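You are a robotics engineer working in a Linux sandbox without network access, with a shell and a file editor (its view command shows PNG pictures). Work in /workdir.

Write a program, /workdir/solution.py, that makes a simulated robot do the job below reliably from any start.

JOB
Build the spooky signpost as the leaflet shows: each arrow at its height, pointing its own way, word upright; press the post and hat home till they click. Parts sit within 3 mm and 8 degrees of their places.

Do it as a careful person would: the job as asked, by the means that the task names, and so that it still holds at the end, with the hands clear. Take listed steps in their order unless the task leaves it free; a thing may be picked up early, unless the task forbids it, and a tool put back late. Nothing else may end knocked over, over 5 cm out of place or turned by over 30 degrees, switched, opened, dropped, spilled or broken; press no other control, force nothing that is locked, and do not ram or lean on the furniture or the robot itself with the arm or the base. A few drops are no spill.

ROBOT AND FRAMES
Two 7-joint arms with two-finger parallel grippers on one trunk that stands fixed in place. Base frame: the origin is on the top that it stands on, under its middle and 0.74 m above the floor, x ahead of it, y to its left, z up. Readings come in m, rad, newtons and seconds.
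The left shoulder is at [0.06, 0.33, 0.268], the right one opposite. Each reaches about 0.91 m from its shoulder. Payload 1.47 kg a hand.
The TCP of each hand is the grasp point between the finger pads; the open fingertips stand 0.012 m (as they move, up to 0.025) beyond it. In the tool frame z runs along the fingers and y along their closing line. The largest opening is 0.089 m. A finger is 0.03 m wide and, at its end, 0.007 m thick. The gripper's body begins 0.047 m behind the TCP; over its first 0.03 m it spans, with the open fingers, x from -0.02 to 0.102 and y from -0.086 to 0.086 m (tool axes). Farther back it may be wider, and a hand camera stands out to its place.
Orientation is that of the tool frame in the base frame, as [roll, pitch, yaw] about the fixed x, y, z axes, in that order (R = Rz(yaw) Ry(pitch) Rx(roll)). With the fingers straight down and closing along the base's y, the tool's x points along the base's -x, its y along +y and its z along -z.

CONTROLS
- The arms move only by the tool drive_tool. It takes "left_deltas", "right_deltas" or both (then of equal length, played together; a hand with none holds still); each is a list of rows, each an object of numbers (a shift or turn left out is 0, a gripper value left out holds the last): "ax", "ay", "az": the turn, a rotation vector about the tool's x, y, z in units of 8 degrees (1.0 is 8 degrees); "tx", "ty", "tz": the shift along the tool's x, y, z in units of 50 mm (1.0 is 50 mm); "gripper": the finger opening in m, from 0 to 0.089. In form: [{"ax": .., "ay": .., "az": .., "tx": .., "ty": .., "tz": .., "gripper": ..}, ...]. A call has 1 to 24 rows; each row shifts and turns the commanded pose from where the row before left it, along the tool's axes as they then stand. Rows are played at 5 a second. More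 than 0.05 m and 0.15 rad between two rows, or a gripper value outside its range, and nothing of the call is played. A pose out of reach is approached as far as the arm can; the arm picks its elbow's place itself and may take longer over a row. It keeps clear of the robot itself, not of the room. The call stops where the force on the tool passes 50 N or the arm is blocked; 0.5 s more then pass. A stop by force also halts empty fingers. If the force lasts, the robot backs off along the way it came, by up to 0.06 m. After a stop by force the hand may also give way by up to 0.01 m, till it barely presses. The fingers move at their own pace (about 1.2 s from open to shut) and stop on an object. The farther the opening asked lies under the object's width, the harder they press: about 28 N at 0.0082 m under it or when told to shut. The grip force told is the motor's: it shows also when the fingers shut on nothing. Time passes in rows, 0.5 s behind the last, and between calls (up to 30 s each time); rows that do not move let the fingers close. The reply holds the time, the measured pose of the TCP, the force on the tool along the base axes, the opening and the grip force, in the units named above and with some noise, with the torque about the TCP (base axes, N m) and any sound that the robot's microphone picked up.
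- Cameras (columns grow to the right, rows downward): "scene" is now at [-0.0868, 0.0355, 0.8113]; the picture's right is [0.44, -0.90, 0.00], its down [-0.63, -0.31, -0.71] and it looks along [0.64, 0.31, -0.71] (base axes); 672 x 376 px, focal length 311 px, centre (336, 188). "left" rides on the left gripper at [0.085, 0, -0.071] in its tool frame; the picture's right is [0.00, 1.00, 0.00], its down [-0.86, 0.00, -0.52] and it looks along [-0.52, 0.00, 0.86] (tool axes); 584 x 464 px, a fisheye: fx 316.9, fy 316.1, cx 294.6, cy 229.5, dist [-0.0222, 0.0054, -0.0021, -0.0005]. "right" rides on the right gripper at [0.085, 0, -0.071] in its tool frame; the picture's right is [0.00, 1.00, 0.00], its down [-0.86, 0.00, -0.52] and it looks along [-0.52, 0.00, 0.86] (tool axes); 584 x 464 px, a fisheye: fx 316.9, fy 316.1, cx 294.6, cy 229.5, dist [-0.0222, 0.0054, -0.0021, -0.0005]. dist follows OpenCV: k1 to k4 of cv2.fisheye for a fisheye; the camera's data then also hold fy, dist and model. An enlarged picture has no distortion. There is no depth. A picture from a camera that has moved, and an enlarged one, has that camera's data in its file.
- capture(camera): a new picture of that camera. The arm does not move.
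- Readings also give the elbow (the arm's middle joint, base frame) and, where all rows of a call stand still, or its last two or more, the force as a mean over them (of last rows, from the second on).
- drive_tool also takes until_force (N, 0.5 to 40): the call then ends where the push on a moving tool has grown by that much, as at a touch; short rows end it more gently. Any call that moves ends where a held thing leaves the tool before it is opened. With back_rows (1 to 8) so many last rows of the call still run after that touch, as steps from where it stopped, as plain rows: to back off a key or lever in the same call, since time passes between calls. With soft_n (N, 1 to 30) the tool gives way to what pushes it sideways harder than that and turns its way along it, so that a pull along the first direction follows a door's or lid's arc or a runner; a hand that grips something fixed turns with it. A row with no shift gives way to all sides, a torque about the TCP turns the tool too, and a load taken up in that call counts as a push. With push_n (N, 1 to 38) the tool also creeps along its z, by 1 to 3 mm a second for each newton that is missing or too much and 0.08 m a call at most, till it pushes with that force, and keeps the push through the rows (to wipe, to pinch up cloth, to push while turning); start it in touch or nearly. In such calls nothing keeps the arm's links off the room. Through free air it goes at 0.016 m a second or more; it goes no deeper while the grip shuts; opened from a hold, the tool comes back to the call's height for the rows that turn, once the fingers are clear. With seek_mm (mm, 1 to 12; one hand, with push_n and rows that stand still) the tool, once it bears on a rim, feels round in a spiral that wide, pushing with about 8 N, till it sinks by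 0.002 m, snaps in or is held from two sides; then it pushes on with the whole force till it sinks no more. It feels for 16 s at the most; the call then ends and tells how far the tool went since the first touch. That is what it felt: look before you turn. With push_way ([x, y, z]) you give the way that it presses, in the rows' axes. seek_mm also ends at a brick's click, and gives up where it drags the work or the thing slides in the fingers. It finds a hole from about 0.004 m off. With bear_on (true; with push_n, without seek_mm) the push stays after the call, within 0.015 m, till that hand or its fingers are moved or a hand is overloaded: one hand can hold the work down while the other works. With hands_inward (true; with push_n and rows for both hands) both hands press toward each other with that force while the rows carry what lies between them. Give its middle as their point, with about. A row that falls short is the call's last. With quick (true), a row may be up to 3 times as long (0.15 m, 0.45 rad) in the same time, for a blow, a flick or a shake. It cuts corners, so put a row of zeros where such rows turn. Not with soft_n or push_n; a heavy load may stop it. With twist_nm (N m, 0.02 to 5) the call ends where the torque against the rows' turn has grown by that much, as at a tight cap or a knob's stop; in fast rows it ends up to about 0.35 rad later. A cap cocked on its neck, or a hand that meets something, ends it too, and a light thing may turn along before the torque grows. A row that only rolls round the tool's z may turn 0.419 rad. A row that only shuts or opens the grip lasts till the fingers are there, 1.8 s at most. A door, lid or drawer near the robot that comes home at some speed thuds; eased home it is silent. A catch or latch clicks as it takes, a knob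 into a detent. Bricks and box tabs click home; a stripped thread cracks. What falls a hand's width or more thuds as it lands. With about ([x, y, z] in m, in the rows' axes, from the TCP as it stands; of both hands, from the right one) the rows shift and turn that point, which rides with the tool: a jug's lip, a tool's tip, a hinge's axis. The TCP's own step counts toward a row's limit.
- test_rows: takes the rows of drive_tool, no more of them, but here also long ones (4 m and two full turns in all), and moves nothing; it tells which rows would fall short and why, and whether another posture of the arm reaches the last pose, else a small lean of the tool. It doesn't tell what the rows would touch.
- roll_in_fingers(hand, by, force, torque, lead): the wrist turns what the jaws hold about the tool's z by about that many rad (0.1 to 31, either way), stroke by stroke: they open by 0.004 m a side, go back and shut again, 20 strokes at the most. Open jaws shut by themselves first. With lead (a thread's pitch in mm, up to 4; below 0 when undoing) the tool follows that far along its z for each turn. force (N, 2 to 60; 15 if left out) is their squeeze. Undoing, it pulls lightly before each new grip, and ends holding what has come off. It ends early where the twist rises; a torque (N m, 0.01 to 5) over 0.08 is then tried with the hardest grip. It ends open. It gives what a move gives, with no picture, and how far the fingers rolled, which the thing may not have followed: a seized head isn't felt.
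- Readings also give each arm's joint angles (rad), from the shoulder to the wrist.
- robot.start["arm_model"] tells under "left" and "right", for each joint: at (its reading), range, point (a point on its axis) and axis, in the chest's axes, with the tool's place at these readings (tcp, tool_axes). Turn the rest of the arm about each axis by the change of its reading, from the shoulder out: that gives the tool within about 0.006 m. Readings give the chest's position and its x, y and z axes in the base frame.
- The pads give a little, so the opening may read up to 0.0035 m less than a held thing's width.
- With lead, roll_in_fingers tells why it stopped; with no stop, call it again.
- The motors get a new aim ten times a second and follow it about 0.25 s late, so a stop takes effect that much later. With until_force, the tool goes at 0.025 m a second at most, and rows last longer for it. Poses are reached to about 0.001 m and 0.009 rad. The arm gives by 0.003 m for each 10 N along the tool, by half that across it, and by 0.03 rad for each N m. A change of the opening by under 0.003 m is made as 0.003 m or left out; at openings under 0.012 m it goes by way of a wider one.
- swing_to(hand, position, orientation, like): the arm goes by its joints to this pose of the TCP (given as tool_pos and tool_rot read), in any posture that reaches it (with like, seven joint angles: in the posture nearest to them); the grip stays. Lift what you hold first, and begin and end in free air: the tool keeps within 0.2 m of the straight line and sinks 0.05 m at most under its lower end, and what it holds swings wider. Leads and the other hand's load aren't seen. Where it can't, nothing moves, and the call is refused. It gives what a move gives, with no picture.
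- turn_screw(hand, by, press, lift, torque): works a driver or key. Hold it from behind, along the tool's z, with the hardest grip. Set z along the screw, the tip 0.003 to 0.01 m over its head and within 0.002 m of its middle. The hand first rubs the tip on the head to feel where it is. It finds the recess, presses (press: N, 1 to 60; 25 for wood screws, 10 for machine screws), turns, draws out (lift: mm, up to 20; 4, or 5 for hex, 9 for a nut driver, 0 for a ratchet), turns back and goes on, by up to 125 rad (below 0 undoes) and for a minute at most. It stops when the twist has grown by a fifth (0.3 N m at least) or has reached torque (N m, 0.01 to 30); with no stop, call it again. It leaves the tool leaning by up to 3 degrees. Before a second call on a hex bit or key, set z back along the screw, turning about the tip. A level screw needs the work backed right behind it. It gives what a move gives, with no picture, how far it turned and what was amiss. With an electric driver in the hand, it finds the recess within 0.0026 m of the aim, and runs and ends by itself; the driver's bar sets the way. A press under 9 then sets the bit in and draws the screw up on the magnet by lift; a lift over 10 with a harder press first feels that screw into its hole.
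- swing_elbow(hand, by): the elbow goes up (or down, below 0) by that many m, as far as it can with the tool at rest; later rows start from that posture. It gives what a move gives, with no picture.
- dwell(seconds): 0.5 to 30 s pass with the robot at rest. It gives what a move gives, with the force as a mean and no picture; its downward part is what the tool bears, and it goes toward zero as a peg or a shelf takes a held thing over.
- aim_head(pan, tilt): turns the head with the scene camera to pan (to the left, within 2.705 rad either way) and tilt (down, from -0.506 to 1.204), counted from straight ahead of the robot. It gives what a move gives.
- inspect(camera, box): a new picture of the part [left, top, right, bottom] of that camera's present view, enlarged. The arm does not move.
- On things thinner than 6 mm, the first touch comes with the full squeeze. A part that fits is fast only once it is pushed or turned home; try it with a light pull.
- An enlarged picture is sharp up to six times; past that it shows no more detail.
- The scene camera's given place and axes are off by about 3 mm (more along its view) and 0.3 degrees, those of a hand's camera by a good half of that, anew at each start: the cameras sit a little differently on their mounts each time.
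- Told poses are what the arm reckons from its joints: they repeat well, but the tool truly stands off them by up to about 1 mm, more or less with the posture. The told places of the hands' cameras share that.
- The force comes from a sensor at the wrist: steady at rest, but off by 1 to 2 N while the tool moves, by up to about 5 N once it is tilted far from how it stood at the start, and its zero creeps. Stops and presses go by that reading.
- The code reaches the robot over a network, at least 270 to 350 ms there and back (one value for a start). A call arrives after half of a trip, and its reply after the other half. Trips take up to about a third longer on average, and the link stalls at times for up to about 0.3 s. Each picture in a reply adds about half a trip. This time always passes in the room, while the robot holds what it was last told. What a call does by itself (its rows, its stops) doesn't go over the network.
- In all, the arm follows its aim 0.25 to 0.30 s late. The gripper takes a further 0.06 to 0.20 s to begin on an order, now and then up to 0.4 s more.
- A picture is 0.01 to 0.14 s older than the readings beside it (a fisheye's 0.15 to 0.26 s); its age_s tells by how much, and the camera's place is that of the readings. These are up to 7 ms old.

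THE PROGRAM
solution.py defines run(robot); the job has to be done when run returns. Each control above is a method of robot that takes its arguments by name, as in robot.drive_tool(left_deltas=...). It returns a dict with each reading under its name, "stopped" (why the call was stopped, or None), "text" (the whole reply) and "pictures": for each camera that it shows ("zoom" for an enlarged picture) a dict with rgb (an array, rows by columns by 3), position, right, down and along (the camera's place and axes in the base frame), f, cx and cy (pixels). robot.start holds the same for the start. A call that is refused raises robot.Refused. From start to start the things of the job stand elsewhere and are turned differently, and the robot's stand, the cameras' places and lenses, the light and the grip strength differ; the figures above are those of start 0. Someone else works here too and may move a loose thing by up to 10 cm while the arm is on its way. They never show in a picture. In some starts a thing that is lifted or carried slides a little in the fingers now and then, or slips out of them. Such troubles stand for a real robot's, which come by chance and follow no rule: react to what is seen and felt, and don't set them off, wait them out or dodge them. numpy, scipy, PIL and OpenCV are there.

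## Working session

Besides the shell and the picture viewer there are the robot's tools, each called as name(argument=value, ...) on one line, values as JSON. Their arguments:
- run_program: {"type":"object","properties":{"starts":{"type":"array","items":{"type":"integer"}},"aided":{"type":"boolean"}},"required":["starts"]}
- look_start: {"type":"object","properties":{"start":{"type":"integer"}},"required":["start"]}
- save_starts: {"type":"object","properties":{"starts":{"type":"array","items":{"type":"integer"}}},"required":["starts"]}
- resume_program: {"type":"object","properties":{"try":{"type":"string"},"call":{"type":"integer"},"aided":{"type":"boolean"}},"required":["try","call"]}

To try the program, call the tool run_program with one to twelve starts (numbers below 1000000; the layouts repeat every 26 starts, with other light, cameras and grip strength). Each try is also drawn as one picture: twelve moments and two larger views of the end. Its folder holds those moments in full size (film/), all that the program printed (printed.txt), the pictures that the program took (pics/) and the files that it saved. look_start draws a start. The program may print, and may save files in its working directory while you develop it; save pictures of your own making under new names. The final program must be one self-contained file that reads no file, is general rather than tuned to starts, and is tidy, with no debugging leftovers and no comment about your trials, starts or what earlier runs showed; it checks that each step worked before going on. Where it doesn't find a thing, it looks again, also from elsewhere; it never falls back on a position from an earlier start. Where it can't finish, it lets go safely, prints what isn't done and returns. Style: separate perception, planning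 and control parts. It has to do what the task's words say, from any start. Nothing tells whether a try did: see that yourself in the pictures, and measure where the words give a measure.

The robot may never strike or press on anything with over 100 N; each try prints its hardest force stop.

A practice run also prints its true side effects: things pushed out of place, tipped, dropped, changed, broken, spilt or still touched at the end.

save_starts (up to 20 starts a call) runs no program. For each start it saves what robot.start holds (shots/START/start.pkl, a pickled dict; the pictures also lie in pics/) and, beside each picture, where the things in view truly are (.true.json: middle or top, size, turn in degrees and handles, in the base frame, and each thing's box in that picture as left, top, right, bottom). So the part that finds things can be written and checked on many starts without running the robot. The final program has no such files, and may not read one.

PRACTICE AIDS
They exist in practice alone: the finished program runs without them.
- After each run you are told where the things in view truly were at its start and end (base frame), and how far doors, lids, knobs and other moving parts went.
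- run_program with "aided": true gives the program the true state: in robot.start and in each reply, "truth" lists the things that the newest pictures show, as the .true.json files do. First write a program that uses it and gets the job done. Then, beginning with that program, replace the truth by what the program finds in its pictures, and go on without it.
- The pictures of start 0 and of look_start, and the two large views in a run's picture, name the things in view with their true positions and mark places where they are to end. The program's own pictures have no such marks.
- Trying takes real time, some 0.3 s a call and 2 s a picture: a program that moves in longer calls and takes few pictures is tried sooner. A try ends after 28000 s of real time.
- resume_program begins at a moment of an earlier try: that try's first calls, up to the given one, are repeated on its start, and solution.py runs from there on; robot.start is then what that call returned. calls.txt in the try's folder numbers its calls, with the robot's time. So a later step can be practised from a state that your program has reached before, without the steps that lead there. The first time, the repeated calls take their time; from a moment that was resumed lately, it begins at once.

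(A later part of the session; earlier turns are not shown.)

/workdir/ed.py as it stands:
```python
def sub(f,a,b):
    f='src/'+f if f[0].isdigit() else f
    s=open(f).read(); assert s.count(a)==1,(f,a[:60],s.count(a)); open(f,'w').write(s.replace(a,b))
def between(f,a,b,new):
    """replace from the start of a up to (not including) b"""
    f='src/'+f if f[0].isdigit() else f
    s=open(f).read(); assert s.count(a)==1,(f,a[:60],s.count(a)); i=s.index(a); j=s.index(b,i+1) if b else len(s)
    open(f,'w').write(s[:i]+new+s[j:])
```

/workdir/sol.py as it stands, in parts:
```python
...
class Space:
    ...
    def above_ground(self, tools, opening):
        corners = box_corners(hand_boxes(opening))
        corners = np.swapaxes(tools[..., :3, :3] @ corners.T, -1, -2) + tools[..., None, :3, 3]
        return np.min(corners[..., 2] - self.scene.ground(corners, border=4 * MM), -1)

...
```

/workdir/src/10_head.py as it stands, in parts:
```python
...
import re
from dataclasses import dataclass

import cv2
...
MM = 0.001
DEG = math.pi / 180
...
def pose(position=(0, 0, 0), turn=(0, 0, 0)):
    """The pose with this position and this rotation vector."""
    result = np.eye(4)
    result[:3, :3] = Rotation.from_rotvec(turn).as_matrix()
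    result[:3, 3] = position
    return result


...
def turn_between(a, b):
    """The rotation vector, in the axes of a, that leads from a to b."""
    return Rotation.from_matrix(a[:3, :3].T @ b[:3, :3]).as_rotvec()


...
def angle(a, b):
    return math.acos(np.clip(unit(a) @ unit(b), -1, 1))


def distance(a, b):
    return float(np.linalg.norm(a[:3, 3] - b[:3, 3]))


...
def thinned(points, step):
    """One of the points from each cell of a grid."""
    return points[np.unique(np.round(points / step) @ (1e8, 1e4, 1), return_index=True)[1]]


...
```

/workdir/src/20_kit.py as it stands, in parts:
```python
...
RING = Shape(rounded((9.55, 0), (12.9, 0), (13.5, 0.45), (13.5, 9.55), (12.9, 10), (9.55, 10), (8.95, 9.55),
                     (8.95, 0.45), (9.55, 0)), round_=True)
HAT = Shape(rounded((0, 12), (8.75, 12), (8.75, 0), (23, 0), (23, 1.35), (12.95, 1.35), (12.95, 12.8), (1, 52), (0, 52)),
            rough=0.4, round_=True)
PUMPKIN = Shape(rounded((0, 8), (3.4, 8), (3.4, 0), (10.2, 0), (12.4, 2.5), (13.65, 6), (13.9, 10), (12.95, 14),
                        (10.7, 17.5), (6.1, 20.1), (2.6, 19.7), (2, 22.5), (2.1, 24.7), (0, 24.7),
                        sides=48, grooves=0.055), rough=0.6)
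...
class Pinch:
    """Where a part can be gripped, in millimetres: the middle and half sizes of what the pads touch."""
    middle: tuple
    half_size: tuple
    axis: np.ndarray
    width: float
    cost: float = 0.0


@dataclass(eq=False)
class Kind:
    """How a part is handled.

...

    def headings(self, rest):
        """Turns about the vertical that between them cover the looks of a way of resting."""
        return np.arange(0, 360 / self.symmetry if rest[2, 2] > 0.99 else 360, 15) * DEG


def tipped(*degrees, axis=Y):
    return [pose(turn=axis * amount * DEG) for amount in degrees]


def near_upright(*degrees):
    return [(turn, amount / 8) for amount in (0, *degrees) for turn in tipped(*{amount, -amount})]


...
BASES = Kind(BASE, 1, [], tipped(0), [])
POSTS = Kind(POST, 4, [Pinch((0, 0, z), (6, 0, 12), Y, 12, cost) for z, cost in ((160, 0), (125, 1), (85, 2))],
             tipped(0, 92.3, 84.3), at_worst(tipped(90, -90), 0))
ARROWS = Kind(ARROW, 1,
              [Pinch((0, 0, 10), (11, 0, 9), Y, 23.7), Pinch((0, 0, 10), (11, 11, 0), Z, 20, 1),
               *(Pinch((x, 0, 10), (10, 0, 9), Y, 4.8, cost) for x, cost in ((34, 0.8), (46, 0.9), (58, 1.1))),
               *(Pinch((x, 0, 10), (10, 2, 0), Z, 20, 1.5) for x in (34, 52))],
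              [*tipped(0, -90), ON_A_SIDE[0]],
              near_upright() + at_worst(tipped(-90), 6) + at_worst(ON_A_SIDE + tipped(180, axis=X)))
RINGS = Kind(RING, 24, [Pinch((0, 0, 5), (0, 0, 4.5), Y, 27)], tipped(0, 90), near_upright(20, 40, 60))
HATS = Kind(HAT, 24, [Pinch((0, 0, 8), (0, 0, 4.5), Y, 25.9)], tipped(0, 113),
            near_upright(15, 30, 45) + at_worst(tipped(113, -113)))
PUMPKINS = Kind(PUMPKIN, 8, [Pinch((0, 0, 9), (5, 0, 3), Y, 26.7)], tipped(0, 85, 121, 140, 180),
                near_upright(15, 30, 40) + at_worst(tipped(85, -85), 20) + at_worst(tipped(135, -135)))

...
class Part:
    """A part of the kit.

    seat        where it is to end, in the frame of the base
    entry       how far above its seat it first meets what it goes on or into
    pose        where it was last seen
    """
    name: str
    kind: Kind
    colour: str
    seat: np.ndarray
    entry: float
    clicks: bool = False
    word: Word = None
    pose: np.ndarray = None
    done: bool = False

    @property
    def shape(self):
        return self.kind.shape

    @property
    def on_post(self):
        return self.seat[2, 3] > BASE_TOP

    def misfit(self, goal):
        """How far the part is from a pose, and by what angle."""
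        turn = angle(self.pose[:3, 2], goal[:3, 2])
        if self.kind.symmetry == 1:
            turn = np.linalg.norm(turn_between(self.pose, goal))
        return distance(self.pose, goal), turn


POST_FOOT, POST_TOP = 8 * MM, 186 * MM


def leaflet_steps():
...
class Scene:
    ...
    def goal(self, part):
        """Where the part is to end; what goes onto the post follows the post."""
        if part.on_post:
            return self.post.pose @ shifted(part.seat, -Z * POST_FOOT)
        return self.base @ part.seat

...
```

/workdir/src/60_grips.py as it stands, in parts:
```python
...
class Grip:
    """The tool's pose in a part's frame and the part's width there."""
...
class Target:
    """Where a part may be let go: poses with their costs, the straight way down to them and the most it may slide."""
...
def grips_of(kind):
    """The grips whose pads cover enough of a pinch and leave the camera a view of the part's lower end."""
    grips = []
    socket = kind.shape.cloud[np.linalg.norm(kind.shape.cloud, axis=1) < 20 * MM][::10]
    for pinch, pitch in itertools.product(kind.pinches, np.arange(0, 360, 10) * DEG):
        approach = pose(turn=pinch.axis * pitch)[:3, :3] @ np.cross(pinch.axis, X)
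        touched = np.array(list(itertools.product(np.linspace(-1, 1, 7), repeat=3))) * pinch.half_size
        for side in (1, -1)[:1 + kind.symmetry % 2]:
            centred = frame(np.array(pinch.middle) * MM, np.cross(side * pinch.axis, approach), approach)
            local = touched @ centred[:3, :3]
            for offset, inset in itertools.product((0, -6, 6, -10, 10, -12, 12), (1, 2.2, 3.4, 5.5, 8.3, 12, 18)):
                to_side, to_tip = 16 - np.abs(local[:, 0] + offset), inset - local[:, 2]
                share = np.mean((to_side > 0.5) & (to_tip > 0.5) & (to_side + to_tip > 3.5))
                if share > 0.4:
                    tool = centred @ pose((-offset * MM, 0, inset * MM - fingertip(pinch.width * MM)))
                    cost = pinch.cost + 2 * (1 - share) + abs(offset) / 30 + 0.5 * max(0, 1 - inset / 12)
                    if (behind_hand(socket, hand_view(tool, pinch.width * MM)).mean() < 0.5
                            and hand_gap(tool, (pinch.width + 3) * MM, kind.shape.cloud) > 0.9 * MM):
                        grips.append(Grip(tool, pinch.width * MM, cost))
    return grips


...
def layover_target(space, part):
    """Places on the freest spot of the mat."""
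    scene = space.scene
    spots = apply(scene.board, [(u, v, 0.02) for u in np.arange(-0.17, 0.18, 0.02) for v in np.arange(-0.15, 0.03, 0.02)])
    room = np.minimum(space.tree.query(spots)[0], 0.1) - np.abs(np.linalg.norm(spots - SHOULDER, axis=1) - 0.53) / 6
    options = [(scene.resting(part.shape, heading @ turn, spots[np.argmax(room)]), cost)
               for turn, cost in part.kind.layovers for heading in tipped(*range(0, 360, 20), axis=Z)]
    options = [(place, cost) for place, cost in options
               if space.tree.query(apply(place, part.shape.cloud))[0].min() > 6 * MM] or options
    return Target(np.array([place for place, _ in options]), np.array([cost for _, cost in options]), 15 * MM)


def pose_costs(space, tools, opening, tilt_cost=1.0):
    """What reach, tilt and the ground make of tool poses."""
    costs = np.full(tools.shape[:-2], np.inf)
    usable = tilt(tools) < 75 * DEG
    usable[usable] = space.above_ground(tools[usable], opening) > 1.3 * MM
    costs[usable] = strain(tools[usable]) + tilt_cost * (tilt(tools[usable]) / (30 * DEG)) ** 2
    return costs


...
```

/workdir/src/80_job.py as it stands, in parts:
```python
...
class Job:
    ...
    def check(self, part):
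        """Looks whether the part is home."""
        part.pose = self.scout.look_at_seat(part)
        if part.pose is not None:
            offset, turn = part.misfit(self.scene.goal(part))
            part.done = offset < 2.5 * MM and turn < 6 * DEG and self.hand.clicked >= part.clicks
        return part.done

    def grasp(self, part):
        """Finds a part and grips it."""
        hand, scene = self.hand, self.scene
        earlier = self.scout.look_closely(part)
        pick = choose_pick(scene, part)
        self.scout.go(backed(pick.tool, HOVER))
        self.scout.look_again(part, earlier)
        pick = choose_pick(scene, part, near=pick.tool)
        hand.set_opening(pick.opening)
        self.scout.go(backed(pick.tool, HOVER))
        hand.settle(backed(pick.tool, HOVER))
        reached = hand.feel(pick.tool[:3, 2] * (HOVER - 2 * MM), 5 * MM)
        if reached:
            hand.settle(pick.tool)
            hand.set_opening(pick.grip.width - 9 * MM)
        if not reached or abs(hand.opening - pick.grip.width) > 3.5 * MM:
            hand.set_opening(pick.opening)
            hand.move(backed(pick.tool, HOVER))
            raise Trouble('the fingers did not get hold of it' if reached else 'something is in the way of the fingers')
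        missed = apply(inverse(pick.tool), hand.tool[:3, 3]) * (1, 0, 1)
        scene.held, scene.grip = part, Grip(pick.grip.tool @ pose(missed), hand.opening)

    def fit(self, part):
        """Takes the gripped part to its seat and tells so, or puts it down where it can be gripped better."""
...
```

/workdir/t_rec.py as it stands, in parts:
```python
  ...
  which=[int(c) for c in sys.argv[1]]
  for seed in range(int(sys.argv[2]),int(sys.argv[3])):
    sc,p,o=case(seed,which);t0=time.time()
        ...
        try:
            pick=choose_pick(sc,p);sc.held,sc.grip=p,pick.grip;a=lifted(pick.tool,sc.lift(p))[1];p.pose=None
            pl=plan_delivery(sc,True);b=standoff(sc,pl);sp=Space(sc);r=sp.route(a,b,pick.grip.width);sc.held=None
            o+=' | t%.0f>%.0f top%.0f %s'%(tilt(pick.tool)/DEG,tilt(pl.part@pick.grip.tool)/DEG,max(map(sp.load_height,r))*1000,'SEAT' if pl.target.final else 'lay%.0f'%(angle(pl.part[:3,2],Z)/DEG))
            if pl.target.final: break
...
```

View /workdir/v/a.png

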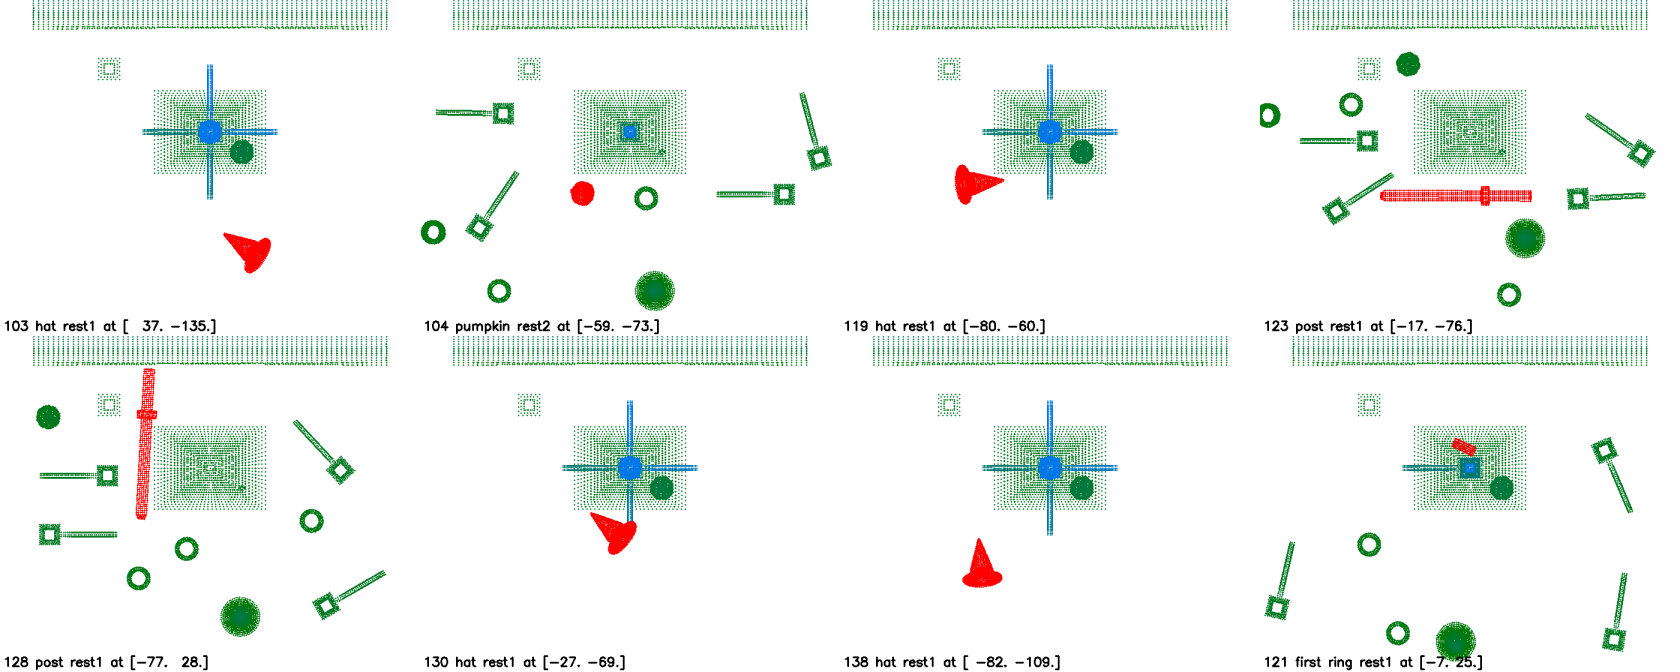

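```bash
cd /workdir && python - <<'E'
from ed import *
sub('10_head.py',"from dataclasses import dataclass\n","from dataclasses import dataclass, field\n")
sub('20_kit.py','''    """Where a part can be gripped, in millimetres: the middle and half sizes of what the pads touch."""
''','''    """Where a part can be gripped, in millimetres: the middle and half sizes of what the pads touch.

    The fingers close along the axis and may come from directions that are turned about it by the pitches.
    """
''')
sub('20_kit.py','''    cost: float = 0.0


@dataclass(eq=False)
class Kind''','''    cost: float = 0.0
    pitches: tuple = tuple(range(0, 360, 10))


@dataclass(eq=False)
class Kind''')
sub('20_kit.py','''    def headings(self, rest):''','''    def turn_apart(self, a, b):
        return np.linalg.norm(turn_between(a, b)) if self.symmetry == 1 else angle(a[:3, 2], b[:3, 2])

    def headings(self, rest):''')
between('20_kit.py',"\n    def misfit(self, goal):","\n\nPOST_FOOT","")
sub('20_kit.py','''    pose        where it was last seen
''','''    pose        where it was last seen
    taken_from  the poses in which it has been picked up
''')
sub('20_kit.py','''    done: bool = False
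''','''    taken_from: list = field(default_factory=list)
    done: bool = False
''')
sub('20_kit.py',"((160, 0), (125, 1), (85, 2))]","((160, 0), (125, 1), (85, 2), (25, 4))]")
sub('20_kit.py',"RINGS = Kind(RING, 24, [Pinch((0, 0, 5), (0, 0, 4.5), Y, 27)], tipped(0, 90), near_upright(20, 40, 60))",
"RINGS = Kind(RING, 24, [Pinch((0, 0, 5), (0, 0, 4.5), Y, 27), Pinch((0, 0, 5), (9, 9, 0), Z, 10, 3, (0,))],\n             tipped(0, 90), near_upright(20, 40, 60))")
sub('20_kit.py',"HATS = Kind(HAT, 24, [Pinch((0, 0, 8), (0, 0, 4.5), Y, 25.9)], tipped(0, 113),\n            near","HATS = Kind(HAT, 24, [Pinch((0, 0, 8), (0, 0, 4.5), Y, 25.9), Pinch((0, -19, 0.7), (4, 3, 0), Z, 1.35, 3, (0,))],\n            tipped(0, 113), near")
sub('20_kit.py',"PUMPKINS = Kind(PUMPKIN, 8, [Pinch((0, 0, 9), (5, 0, 3), Y, 26.7)], tipped(0, 85, 121, 140, 180),\n","PUMPKINS = Kind(PUMPKIN, 8, [Pinch((0, 0, 9), (5, 0, 3), Y, 26.7), Pinch((0, 0, 12.3), (2, 2, 0), Z, 24.7, 3, (0, 15, 30))],\n                tipped(0, 85, 121, 140, 180),\n")
sub('60_grips.py','''    for pinch, pitch in itertools.product(kind.pinches, np.arange(0, 360, 10) * DEG):
        approach = pose(turn=pinch.axis * pitch)''','''    outside = thinned(kind.shape.cloud, 2.5 * MM)
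    for pinch, pitch in ((pinch, pitch) for pinch in kind.pinches for pitch in pinch.pitches):
        approach = pose(turn=pinch.axis * pitch * DEG)''')
sub('60_grips.py',"for side in (1, -1)[:1 + kind.symmetry % 2]:","for side in (1, -1) if kind.symmetry == 1 or pinch.axis is Z else (1,):")
sub('60_grips.py',"(pinch.width + 3) * MM, kind.shape.cloud)","(pinch.width + 3) * MM, outside)")
sub('60_grips.py','''    return Target(np.array([place for place, _ in options]), np.array([cost for _, cost in options]), 15 * MM)
''','''    costs = [cost + 5 * sum(part.kind.turn_apart(place, earlier) < 60 * DEG for earlier in part.taken_from)
             for place, cost in options]
    return Target(np.array([place for place, _ in options]), np.array(costs), 15 * MM)
''')
sub('60_grips.py','''    """Places on the freest spot of the mat."""''','''    """Places on the freest spot of the mat; the part had better not lie as it lay before."""''')
sub('60_grips.py','''    usable[usable] = space.above_ground(tools[usable], opening) > 1.3 * MM
''','''    batches = np.array_split(tools[usable], 1 + usable.sum() // 2000)
    usable[usable] = np.concatenate([space.above_ground(batch, opening) for batch in batches]) > 1.3 * MM
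''')
sub('80_job.py','''            offset, turn = part.misfit(self.scene.goal(part))
''','''            goal = self.scene.goal(part)
            offset, turn = distance(part.pose, goal), part.kind.turn_apart(part.pose, goal)
''')
sub('80_job.py','''        scene.held, scene.grip = part, Grip(pick.grip.tool @ pose(missed), hand.opening)
''','''        scene.held, scene.grip = part, Grip(pick.grip.tool @ pose(missed), hand.opening)
        part.taken_from.append(part.pose)
''')
sub('t_rec.py',"p.pose=None\n            pl=","p.taken_from.append(p.pose);p.pose=None\n            pl=")
sub('t_rec.py',"for seed in range(int(sys.argv[2]),int(sys.argv[3])):","for seed in (range(int(sys.argv[2]),int(sys.argv[3])) if len(sys.argv)==4 else map(int,sys.argv[2].split(','))):")
sub('t_rec.py',"o+=' | t%.0f>%.0f top%.0f %s'%(","o+=' | w%.0f t%.0f>%.0f top%.0f %s'%(pick.grip.width*1000,")
E
./build.sh; python -c "
from off import *
import time
for k in (POSTS,ARROWS,RINGS,HATS,PUMPKINS):
    t=time.time();print(len(grips_of(k)),time.time()-t)"
export OMP_NUM_THREADS=1 OPENBLAS_NUM_THREADS=1; (timeout 500 python t_rec.py 2468 2,4,23,27,19 > /tmp/a 2>&1 &  timeout 500 python t_rec.py 0011399 103,104,119,122,123,128,130,138,121 > /tmp/b 2>&1; wait); cat /tmp/a /tmp/b
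```

```text
3432 5.238514423370361
15239 18.509819507598877
1788 0.7686975002288818
213 2.224391222000122
2050 0.9380080699920654
2 orange arrow rest2F at [-137.    1.] | w20 t8>8 top60 lay90 | w20 t48>50 top46 lay90 | w5 t0>0 top59 lay90 | w24 t50>40 top214 SEAT 32s
4 orange arrow rest2F at [-156. -102.] | w20 t2>2 top59 lay90 | w20 t49>50 top43 lay90 | w24 t64>30 top214 SEAT 13s
23 orange arrow rest0F at [-166.  -81.] | w24 t0>0 top59 lay180 | w5 t30>60 top50 lay90 | w5 t64>30 top217 SEAT 18s
27 yellow arrow rest0F at [-12. -10.] | FAIL there is no way to grip it 12s
19 purple arrow rest2F at [113. -39.] | w20 t2>2 top61 lay90 | w20 t28>70 top54 lay90 | w5 t48>50 top214 SEAT 10s
103 hat rest1 at [  37. -135.] | FAIL there is no way to grip it 5s
104 pumpkin rest2 at [-59. -73.] | FAIL there is no way to grip it 9s
119 hat rest1 at [-80. -60.] | FAIL there is no way to grip it 4s
122 hat rest1 at [-24. -36.] | FAIL there is no way to grip it 4s
123 post rest1 at [-17. -76.] | w12 t10>0 top62 lay90 | w12 t50>40 top60 SEAT 23s
128 post rest1 at [-77.  28.] | w12 t12>10 top60 lay90 | w12 t50>40 top62 SEAT 3s
130 hat rest1 at [-27. -69.] | FAIL there is no way to grip it 3s
138 hat rest1 at [ -82. -109.] | FAIL there is no way to grip it 3s
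121 first ring rest1 at [-7. 25.] | FAIL there is no way to grip it 151s
```

```bash
cd /workdir && wc -l src/*.py && cat build.sh && cat src/10_head.py src/20_kit.py
```

```text
   203 src/10_head.py
   256 src/20_kit.py
   233 src/30_camera.py
   301 src/40_survey.py
   263 src/50_space.py
   258 src/60_grips.py
   200 src/70_control.py
   366 src/80_job.py
  2080 total
#!/bin/bash
cd /workdir; cat src/*.py > sol.py; cp sol.py solution.py
if [ -n "$1" ]; then cat "$@" >> solution.py; fi
"""Builds the spooky signpost with the left arm.

Parts of this file:
  geometry     poses and shapes
  the kit      the parts' dimensions and the leaflet's steps
  perception   finds parts in the hand camera's pictures and fits their shapes to the edges
  planning     reach, clearances, grips and paths
  control      moves, guarded moves and the gripper
  the job      fetches, fits and checks one part after the other

Poses are 4 x 4 matrices in the base frame and lengths are metres, but shapes are written in millimetres.
"""
import contextlib
import functools
import itertools
import math
import re
from dataclasses import dataclass, field

import cv2
import numpy as np
from scipy.sparse.csgraph import dijkstra
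from scipy.spatial import cKDTree
from scipy.spatial.transform import Rotation

MM = 0.001
DEG = math.pi / 180
X, Y, Z = np.eye(3)


# ======================================================================================== geometry

def pose(position=(0, 0, 0), turn=(0, 0, 0)):
    """The pose with this position and this rotation vector."""
    result = np.eye(4)
    result[:3, :3] = Rotation.from_rotvec(turn).as_matrix()
    result[:3, 3] = position
    return result


def frame(position, x_axis, z_axis):
    """The pose with this z axis and with its x axis as near as may be to the given one."""
    z_axis = unit(z_axis)
    y_axis = unit(np.cross(z_axis, x_axis))
    result = np.eye(4)
    result[:3] = np.column_stack([np.cross(y_axis, z_axis), y_axis, z_axis, position])
    return result


def unit(vectors):
    vectors = np.asarray(vectors, float)
    return vectors / (np.linalg.norm(vectors, axis=-1, keepdims=True) + 1e-12)


def inverse(a):
    result = np.eye(4)
    result[:3, :3] = a[:3, :3].T
    result[:3, 3] = -a[:3, :3].T @ a[:3, 3]
    return result


def apply(a, points):
    return np.asarray(points) @ a[:3, :3].T + a[:3, 3]


def shifted(a, shift):
    result = a.copy()
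    result[:3, 3] += shift
    return result


def turned(a, turn, pivot):
    """The pose turned by a rotation vector about a point, both given in the outer frame."""
    return pose(pivot, turn) @ shifted(a, -np.asarray(pivot))


def level(a, height):
    """The pose set upright at a height."""
    return frame((*a[:2, 3], height), a[:3, 0], Z)


def turn_between(a, b):
    """The rotation vector, in the axes of a, that leads from a to b."""
    return Rotation.from_matrix(a[:3, :3].T @ b[:3, :3]).as_rotvec()


def halfway(a, b):
    return shifted(a @ pose(turn=turn_between(a, b) / 2), (b - a)[:3, 3] / 2)


def swing(a, b):
    """The shortest rotation vector that takes direction a to direction b."""
    return unit(np.cross(a, b)) * angle(a, b)


def angle(a, b):
    return math.acos(np.clip(unit(a) @ unit(b), -1, 1))


def distance(a, b):
    return float(np.linalg.norm(a[:3, 3] - b[:3, 3]))


def dot(a, b):
    return np.sum(a * b, -1)


def wrap(turn):
    return (turn + math.pi) % (2 * math.pi) - math.pi


def thinned(points, step):
    """One of the points from each cell of a grid."""
    return points[np.unique(np.round(points / step) @ (1e8, 1e4, 1), return_index=True)[1]]


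def boxy(*sections, at=(0, 0)):
    """A skin through rectangles, each given as (half length, half width, height)."""
    corners = ((1, 1), (-1, 1), (-1, -1), (1, -1))
    return np.array([[(at[0] + i * a, at[1] + j * b, z) for i, j in corners] for a, b, z in sections], float)


def square(*profile, at=(0, 0)):
    """A skin through squares, each given as (half side, height)."""
    return boxy(*[(half, half, z) for half, z in profile], at=at)


def rounded(*profile, at=(0, 0), sides=32, grooves=0.0):
    """A skin through circles, each given as (radius, height), with eight grooves so deep a share of the radius."""
    turns = np.arange(sides) * 2 * math.pi / sides
    circle = np.column_stack([np.cos(turns), np.sin(turns)]) * (1 - grooves * (1 - np.abs(np.sin(4 * turns))))[:, None]
    return np.array([np.column_stack([at + radius * circle, np.full(sides, z)]) for radius, z in profile])


def plate(corners, half_thickness):
    """The skin of an upright plate with these (x, z) corners, listed clockwise."""
    corners = np.array(corners, float)
    middle = np.tile(corners.mean(0), (len(corners), 1))
    layers = ((middle, -1), (corners, -1), (corners, 1), (middle, 1))
    return np.array([[(x, side * half_thickness, z) for x, z in layer] for layer, side in layers])


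class Shape:
    """A solid made of skins, with points along its edges (for vision) and on its faces (for clearances).

    A skin runs from the bottom outward, upward and inward; where it ends as it began, it is a ring.
    rough tells by how much the real thing may differ from the skins.
    """

    def __init__(self, *skins, edge_step=0.8, face_step=2.5, rough=0.3, round_=False):
        self.rough, self.round = rough * MM, round_
        quads, normals, rows = [], [], []
        for skin in skins:
            ahead = np.roll(skin, -1, 1)
            quad = np.stack([skin[:-1], ahead[:-1], ahead[1:], skin[1:]], 2)
            normal = unit(np.cross(quad[:, :, 2] - quad[:, :, 0], quad[:, :, 3] - quad[:, :, 1]))
            quads.append(quad.reshape(-1, 4, 3))
            normals.append(normal.reshape(-1, 3))
            joined = [(other.min((0, 1)) - 0.1, other.max((0, 1)) + 0.1) for other in skins if other is not skin]
            rows += [row for row in self._edges(skin, normal, edge_step)
                     if not any(np.all((low < row[0] / MM) & (row[0] / MM < high)) for low, high in joined)]
        self.quads, self.normals = np.concatenate(quads) * MM, np.concatenate(normals)
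        self.edge_points, self.edge_ways, self.left_normals, self.right_normals = np.array(rows).transpose(1, 0, 2)
        self.creased = np.sum(self.left_normals * self.right_normals, 1) < math.cos(50 * DEG)
        self.cloud = self._cover(face_step * MM)
        self.low, self.high = self.cloud.min(0), self.cloud.max(0)
        self.middle = (self.low + self.high) / 2
        self.long = np.max(self.high - self.low) > 0.08

    @staticmethod
    def _edges(skin, normal, step):
        """Rows of (point, direction, the normals of the two faces) along a skin's edges."""
        for i, j in np.ndindex(normal.shape[:2]):
            edges = [(skin[i + 1, j], normal[i, j - 1])]
            if i > 0 or np.allclose(skin[0], skin[-1]):
                edges.append((skin[i, (j + 1) % skin.shape[1]], normal[i - 1, j]))
            for end, beside in edges:
                if normal[i, j] @ beside < 0.9999:
                    way = end - skin[i, j]
                    count = max(1, round(np.linalg.norm(way) / step))
                    for k in range(count):
                        yield (skin[i, j] + way * (k + 0.5) / count) * MM, unit(way), normal[i, j], beside

    def _cover(self, step):
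        points = []
        for a, b, c, d in self.quads:
            across = np.linspace(0, 1, 2 + int(max(np.linalg.norm(b - a), np.linalg.norm(c - d)) / step))
            along = np.linspace(0, 1, 2 + int(np.linalg.norm(d - a) / step))
            s, t = (grid.reshape(-1, 1) for grid in np.meshgrid(across, along))
            points.append((a + (b - a) * s) * (1 - t) + (d + (c - d) * s) * t)
        return thinned(np.concatenate(points), step / 2)


class Group(Shape):
    """Several (shape, pose) things as one shape in the base frame; middle is the point that matters most."""

    def __init__(self, things, middle):
        self.rough, self.round, self.middle = 0.6 * MM, False, middle
        for name in ('quads', 'edge_points', 'cloud'):
            setattr(self, name, np.concatenate([apply(place, getattr(shape, name)) for shape, place in things]))
        for name in ('normals', 'edge_ways', 'left_normals', 'right_normals'):
            setattr(self, name, np.concatenate([getattr(shape, name) @ place[:3, :3].T for shape, place in things]))
        self.creased = np.concatenate([shape.creased for shape, _ in things])


# ========================================================================================= the kit

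# The room's frame lies on the table under the left shoulder, with x along the table and y toward the wall.
SHOULDER = np.array([0.06, 0.33, 0.268])
ROOM, WALL = pose(SHOULDER * (1, 1, 0), Z * 45 * DEG), 0.255
TABLE = Shape(boxy((0, 0, -1), (1000, 400, -1), (1000, 400, 0), (0, 0, 0), at=(0, WALL / MM - 400)),
              edge_step=1000, face_step=1000)

# The board's frame lies on the table under the base's place on the mat, with y toward the leaflet.
MAT_TOP, BASE_TOP = 6 * MM, 28 * MM
MAT_LOW, MAT_HIGH = np.array([-230, -200]) * MM, np.array([230, 320]) * MM
HOLDER = pose(np.array([-120, 75, 6]) * MM)
FITTINGS = (np.concatenate([boxy((0, 0, 7), (210, 1.5, 7), at=(0, 124)), boxy((210, 1.5, 271), (0, 0, 271), at=(0, 263))]),
            square((12.5, 6), (12.5, 22), (6.4, 22), (6.4, 6), at=(-120, 75)))

BOARD_FITTINGS = Shape(*FITTINGS, edge_step=50, face_step=6)
BOARD = Shape(boxy((0, 0, 0), (230, 260, 0), (230, 260, 6), (0, 0, 6), at=(0, 60)), *FITTINGS,
              edge_step=4, face_step=50, rough=2)
PEG_SKIN = rounded((3, 21.8), (3, 28.1), (2, 28.8), (0, 28.8), at=(38, -24), sides=16)
PEG = Shape(PEG_SKIN)
BASE = Shape(boxy((0, 0, 0), (66, 49, 0), (66, 49, 21.8), (6.3, 6.3, 21.8), (6.3, 6.3, 8), (0, 0, 8)), PEG_SKIN, face_step=5)
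POST = Shape(square((0, 0), (6, 0), (6, 50), (11, 50), (11, 57.7), (6, 57.7), (6, 173), (3.5, 178), (0, 178)))
ARROW = Shape(square((6.4, 0), (11.85, 0), (11.85, 20), (6.4, 20), (6.4, 0)),
              plate([(11.85, 0), (11.85, 20), (67.8, 20), (79.7, 10.2), (79.7, 9.8), (67.8, 0)], 2.4))
RING = Shape(rounded((9.55, 0), (12.9, 0), (13.5, 0.45), (13.5, 9.55), (12.9, 10), (9.55, 10), (8.95, 9.55),
                     (8.95, 0.45), (9.55, 0)), round_=True)
HAT = Shape(rounded((0, 12), (8.75, 12), (8.75, 0), (23, 0), (23, 1.35), (12.95, 1.35), (12.95, 12.8), (1, 52), (0, 52)),
            rough=0.4, round_=True)
PUMPKIN = Shape(rounded((0, 8), (3.4, 8), (3.4, 0), (10.2, 0), (12.4, 2.5), (13.65, 6), (13.9, 10), (12.95, 14),
                        (10.7, 17.5), (6.1, 20.1), (2.6, 19.7), (2, 22.5), (2.1, 24.7), (0, 24.7),
                        sides=48, grooves=0.055), rough=0.6)


@dataclass
class Pinch:
    """Where a part can be gripped, in millimetres: the middle and half sizes of what the pads touch.

    The fingers close along the axis and may come from directions that are turned about it by the pitches.
    """
    middle: tuple
    half_size: tuple
    axis: np.ndarray
    width: float
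    cost: float = 0.0
    pitches: tuple = tuple(range(0, 360, 10))


@dataclass(eq=False)
class Kind:
    """How a part is handled.

    symmetry    how many turns about its axis leave it the same
    rests       the turns in which it can lie on a level top, upright first
    layovers    (turn, cost) in which it may be put down to be taken anew; a small tilt rights itself
    """
    shape: Shape
    symmetry: int
    pinches: list
    rests: list
    layovers: list

    @property
    def spins(self):
        return tipped(*np.arange(self.symmetry) * 360 / self.symmetry, axis=Z)

    def turn_apart(self, a, b):
        return np.linalg.norm(turn_between(a, b)) if self.symmetry == 1 else angle(a[:3, 2], b[:3, 2])

    def headings(self, rest):
        """Turns about the vertical that between them cover the looks of a way of resting."""
        return np.arange(0, 360 / self.symmetry if rest[2, 2] > 0.99 else 360, 15) * DEG


def tipped(*degrees, axis=Y):
    return [pose(turn=axis * amount * DEG) for amount in degrees]


def near_upright(*degrees):
    return [(turn, amount / 8) for amount in (0, *degrees) for turn in tipped(*{amount, -amount})]


def at_worst(turns, cost=30):
    return [(turn, cost) for turn in turns]


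ON_A_SIDE = [pose(turn=Y * 7.9 * DEG) @ side for side in tipped(90, -90, axis=X)]

BASES = Kind(BASE, 1, [], tipped(0), [])
POSTS = Kind(POST, 4, [Pinch((0, 0, z), (6, 0, 12), Y, 12, cost) for z, cost in ((160, 0), (125, 1), (85, 2), (25, 4))],
             tipped(0, 92.3, 84.3), at_worst(tipped(90, -90), 0))
ARROWS = Kind(ARROW, 1,
              [Pinch((0, 0, 10), (11, 0, 9), Y, 23.7), Pinch((0, 0, 10), (11, 11, 0), Z, 20, 1),
               *(Pinch((x, 0, 10), (10, 0, 9), Y, 4.8, cost) for x, cost in ((34, 0.8), (46, 0.9), (58, 1.1))),
               *(Pinch((x, 0, 10), (10, 2, 0), Z, 20, 1.5) for x in (34, 52))],
              [*tipped(0, -90), ON_A_SIDE[0]],
              near_upright() + at_worst(tipped(-90), 6) + at_worst(ON_A_SIDE + tipped(180, axis=X)))
RINGS = Kind(RING, 24, [Pinch((0, 0, 5), (0, 0, 4.5), Y, 27), Pinch((0, 0, 5), (9, 9, 0), Z, 10, 3, (0,))],
             tipped(0, 90), near_upright(20, 40, 60))
HATS = Kind(HAT, 24, [Pinch((0, 0, 8), (0, 0, 4.5), Y, 25.9), Pinch((0, -19, 0.7), (4, 3, 0), Z, 1.35, 3, (0,))],
            tipped(0, 113), near_upright(15, 30, 45) + at_worst(tipped(113, -113)))
PUMPKINS = Kind(PUMPKIN, 8, [Pinch((0, 0, 9), (5, 0, 3), Y, 26.7), Pinch((0, 0, 12.3), (2, 2, 0), Z, 24.7, 3, (0, 15, 30))],
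                tipped(0, 85, 121, 140, 180),
                near_upright(15, 30, 40) + at_worst(tipped(85, -85), 20) + at_worst(tipped(135, -135)))


@dataclass
class Word:
    """What both faces of an arrow say, its size in millimetres and whether it is darker than the arrow."""
    text: str
    width: float
    height: float
    dark: bool


@dataclass(eq=False)
class Part:
    """A part of the kit.

    seat        where it is to end, in the frame of the base
    entry       how far above its seat it first meets what it goes on or into
    pose        where it was last seen
    taken_from  the poses in which it has been picked up
    """
    name: str
    kind: Kind
    colour: str
    seat: np.ndarray
    entry: float
    clicks: bool = False
    word: Word = None
    pose: np.ndarray = None
    taken_from: list = field(default_factory=list)
    done: bool = False

    @property
    def shape(self):
        return self.kind.shape

    @property
    def on_post(self):
        return self.seat[2, 3] > BASE_TOP


POST_FOOT, POST_TOP = 8 * MM, 186 * MM


def leaflet_steps():
    """The parts in the leaflet's order. The base's x runs to the right of its name, its y away from it."""
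    def on_post(name, kind, colour, height, pointing=0, **more):
        return Part(name, kind, colour, pose(Z * height * MM, Z * pointing * DEG), POST_TOP - height * MM, **more)

    return [Part('post', POSTS, 'brown', pose(Z * POST_FOOT), 14 * MM, clicks=True),
            Part('pumpkin', PUMPKINS, 'white', pose(np.array([38, -24, 22]) * MM), 7 * MM),
            on_post('green arrow', ARROWS, 'green', 66, pointing=180, word=Word('BOG', 36, 11.5, dark=False)),
            on_post('first ring', RINGS, 'tan', 86),
            on_post('purple arrow', ARROWS, 'purple', 96, pointing=-90, word=Word('CAVE', 44, 11.5, dark=False)),
            on_post('second ring', RINGS, 'tan', 116),
            on_post('orange arrow', ARROWS, 'orange', 126, pointing=0, word=Word('BROOMS', 47, 8, dark=True)),
            on_post('third ring', RINGS, 'tan', 146),
            on_post('yellow arrow', ARROWS, 'yellow', 156, pointing=90, word=Word('MOON', 46.5, 10.5, dark=True)),
            on_post('hat', HATS, 'black', 177, clicks=True)]


class Scene:
    """What is known of the things on the table, of the part that is held and of the grip on it."""

    def __init__(self):
        self.board = self.base = self.held = self.grip = None
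        self.parts = leaflet_steps()
        self.post, self.pumpkin = self.parts[:2]

    def things(self, without=None):
        """(shape, pose) of everything whose place is known."""
        known = [(BOARD_FITTINGS, self.board), (BASE, self.base)] + [(p.shape, p.pose) for p in self.parts if p is not without]
        return [(shape, place) for shape, place in known if place is not None]

    def others(self):
        """The same without the signpost."""
        return [(BOARD_FITTINGS, self.board)] + [(p.shape, p.pose) for p in self.parts if not p.done and p.pose is not None]

    def load(self, tool):
        """(shape, pose) of what the hand holds, if anything, with the tool at a pose."""
        return [] if self.held is None else [(self.held.shape, tool @ inverse(self.grip.tool))]

    def goal(self, part):
        """Where the part is to end; what goes onto the post follows the post."""
        if part.on_post:
            return self.post.pose @ shifted(part.seat, -Z * POST_FOOT)
        return self.base @ part.seat

    def lift(self, part):
        """How far a part has to go straight up to come free of the holder or of the way to its seat."""
        sockets = ((self.board @ HOLDER, 16 * MM), (self.goal(part), part.entry))
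        return 10 * MM + max([0] + [socket[2, 3] + depth - part.pose[2, 3] for socket, depth in sockets
                                    if np.linalg.norm((part.pose - socket)[:2, 3]) < 8 * MM])

    def signpost(self):
        """(shape, pose) of the base and of what has been fitted."""
        return [(BASE, self.base)] + [(part.shape, part.pose) for part in self.parts if part.done]

    def move_signpost(self, motion):
        self.base = motion @ self.base
        for part in self.parts:
            if part.done:
                part.pose = motion @ part.pose

    def ground(self, points, border=0.0):
        """The height of the table, the mat or the base under these points."""
        height = np.zeros(np.shape(points)[:-1])
        for place, low, high, top in ((self.board, MAT_LOW, MAT_HIGH, MAT_TOP),
                                      (self.base, BASE.low[:2], BASE.high[:2], BASE_TOP)):
            if place is not None:
                local = apply(inverse(place), points)[..., :2]
                height[np.all((local > low - border) & (local < high + border), -1)] = top
        return height

    def resting(self, shape, turn, spot):
        """The pose of a shape that lies turned like this, with its middle over a spot."""
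        place = shifted(turn, np.r_[spot[:2], 0] - apply(turn, shape.middle))
        points = apply(place, shape.cloud)
        ground = self.ground(points, border=-2 * MM)
        if np.mean(ground == BASE_TOP) < 0.05:
            ground = np.minimum(ground, MAT_TOP)
        return shifted(place, Z * np.max(ground - points[:, 2]))

    def leanings(self, shape, place):
        """Poses in which a shape may lean over an edge or on another thing instead of lying like this."""
        middle, steepest = apply(place, shape.middle), 27 if np.max(shape.high - shape.low) < 0.1 else 12
        return [self.resting(shape, turned(place, heading[:3, 0] * steepest * share * DEG, middle), middle)
                for heading in tipped(*range(0, 360, 45), axis=Z) for share in (0.3, 0.65, 1)]


def fingertip(opening):
    """How far the fingertips stand beyond the TCP."""
    return -30.3 * MM + math.sqrt((55 * MM) ** 2 - (opening / 2 - 8.5 * MM) ** 2)


WIDE_OPEN = 0.089
BOXES_IN_VIEW = 11


@functools.lru_cache(maxsize=64)
def hand_boxes(opening):
    """The hand as boxes (low corner, high corner) in the tool frame; the camera sees the first BOXES_IN_VIEW."""
    y, tip = opening / 2 / MM, fingertip(opening) / MM
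    finger = [((-16, y, tip - 40), (16, y + 7.5, tip - 2.5)),
              ((-13.5, y, tip - 3), (13.5, y + 7.5, tip)),
              ((-9, y + 7, tip - 45), (9, y + 14, tip - 9)),
              ((-14, y + 2, -52), (14, y + 18, tip - 40)),
              ((-9, y + 14, -82), (9, 56 + 0.72 * y, tip - 46))]
    mirrored = [((x0, -y1, z0), (x1, -y0, z1)) for (x0, y0, z0), (x1, y1, z1) in finger]
    body = [((-25, -53, -85), (30, 53, -48)), ((-33, -52, -148), (37, 52, -85)), ((-56, -17, -123), (-30, 17, -84)),
            ((72, -15, -106), (109, 15, -66)), ((36, -6, -130), (80, 6, -90)), ((-39, -39, -180), (39, 54, -148))]
    return np.array(finger + mirrored + body) * MM
```

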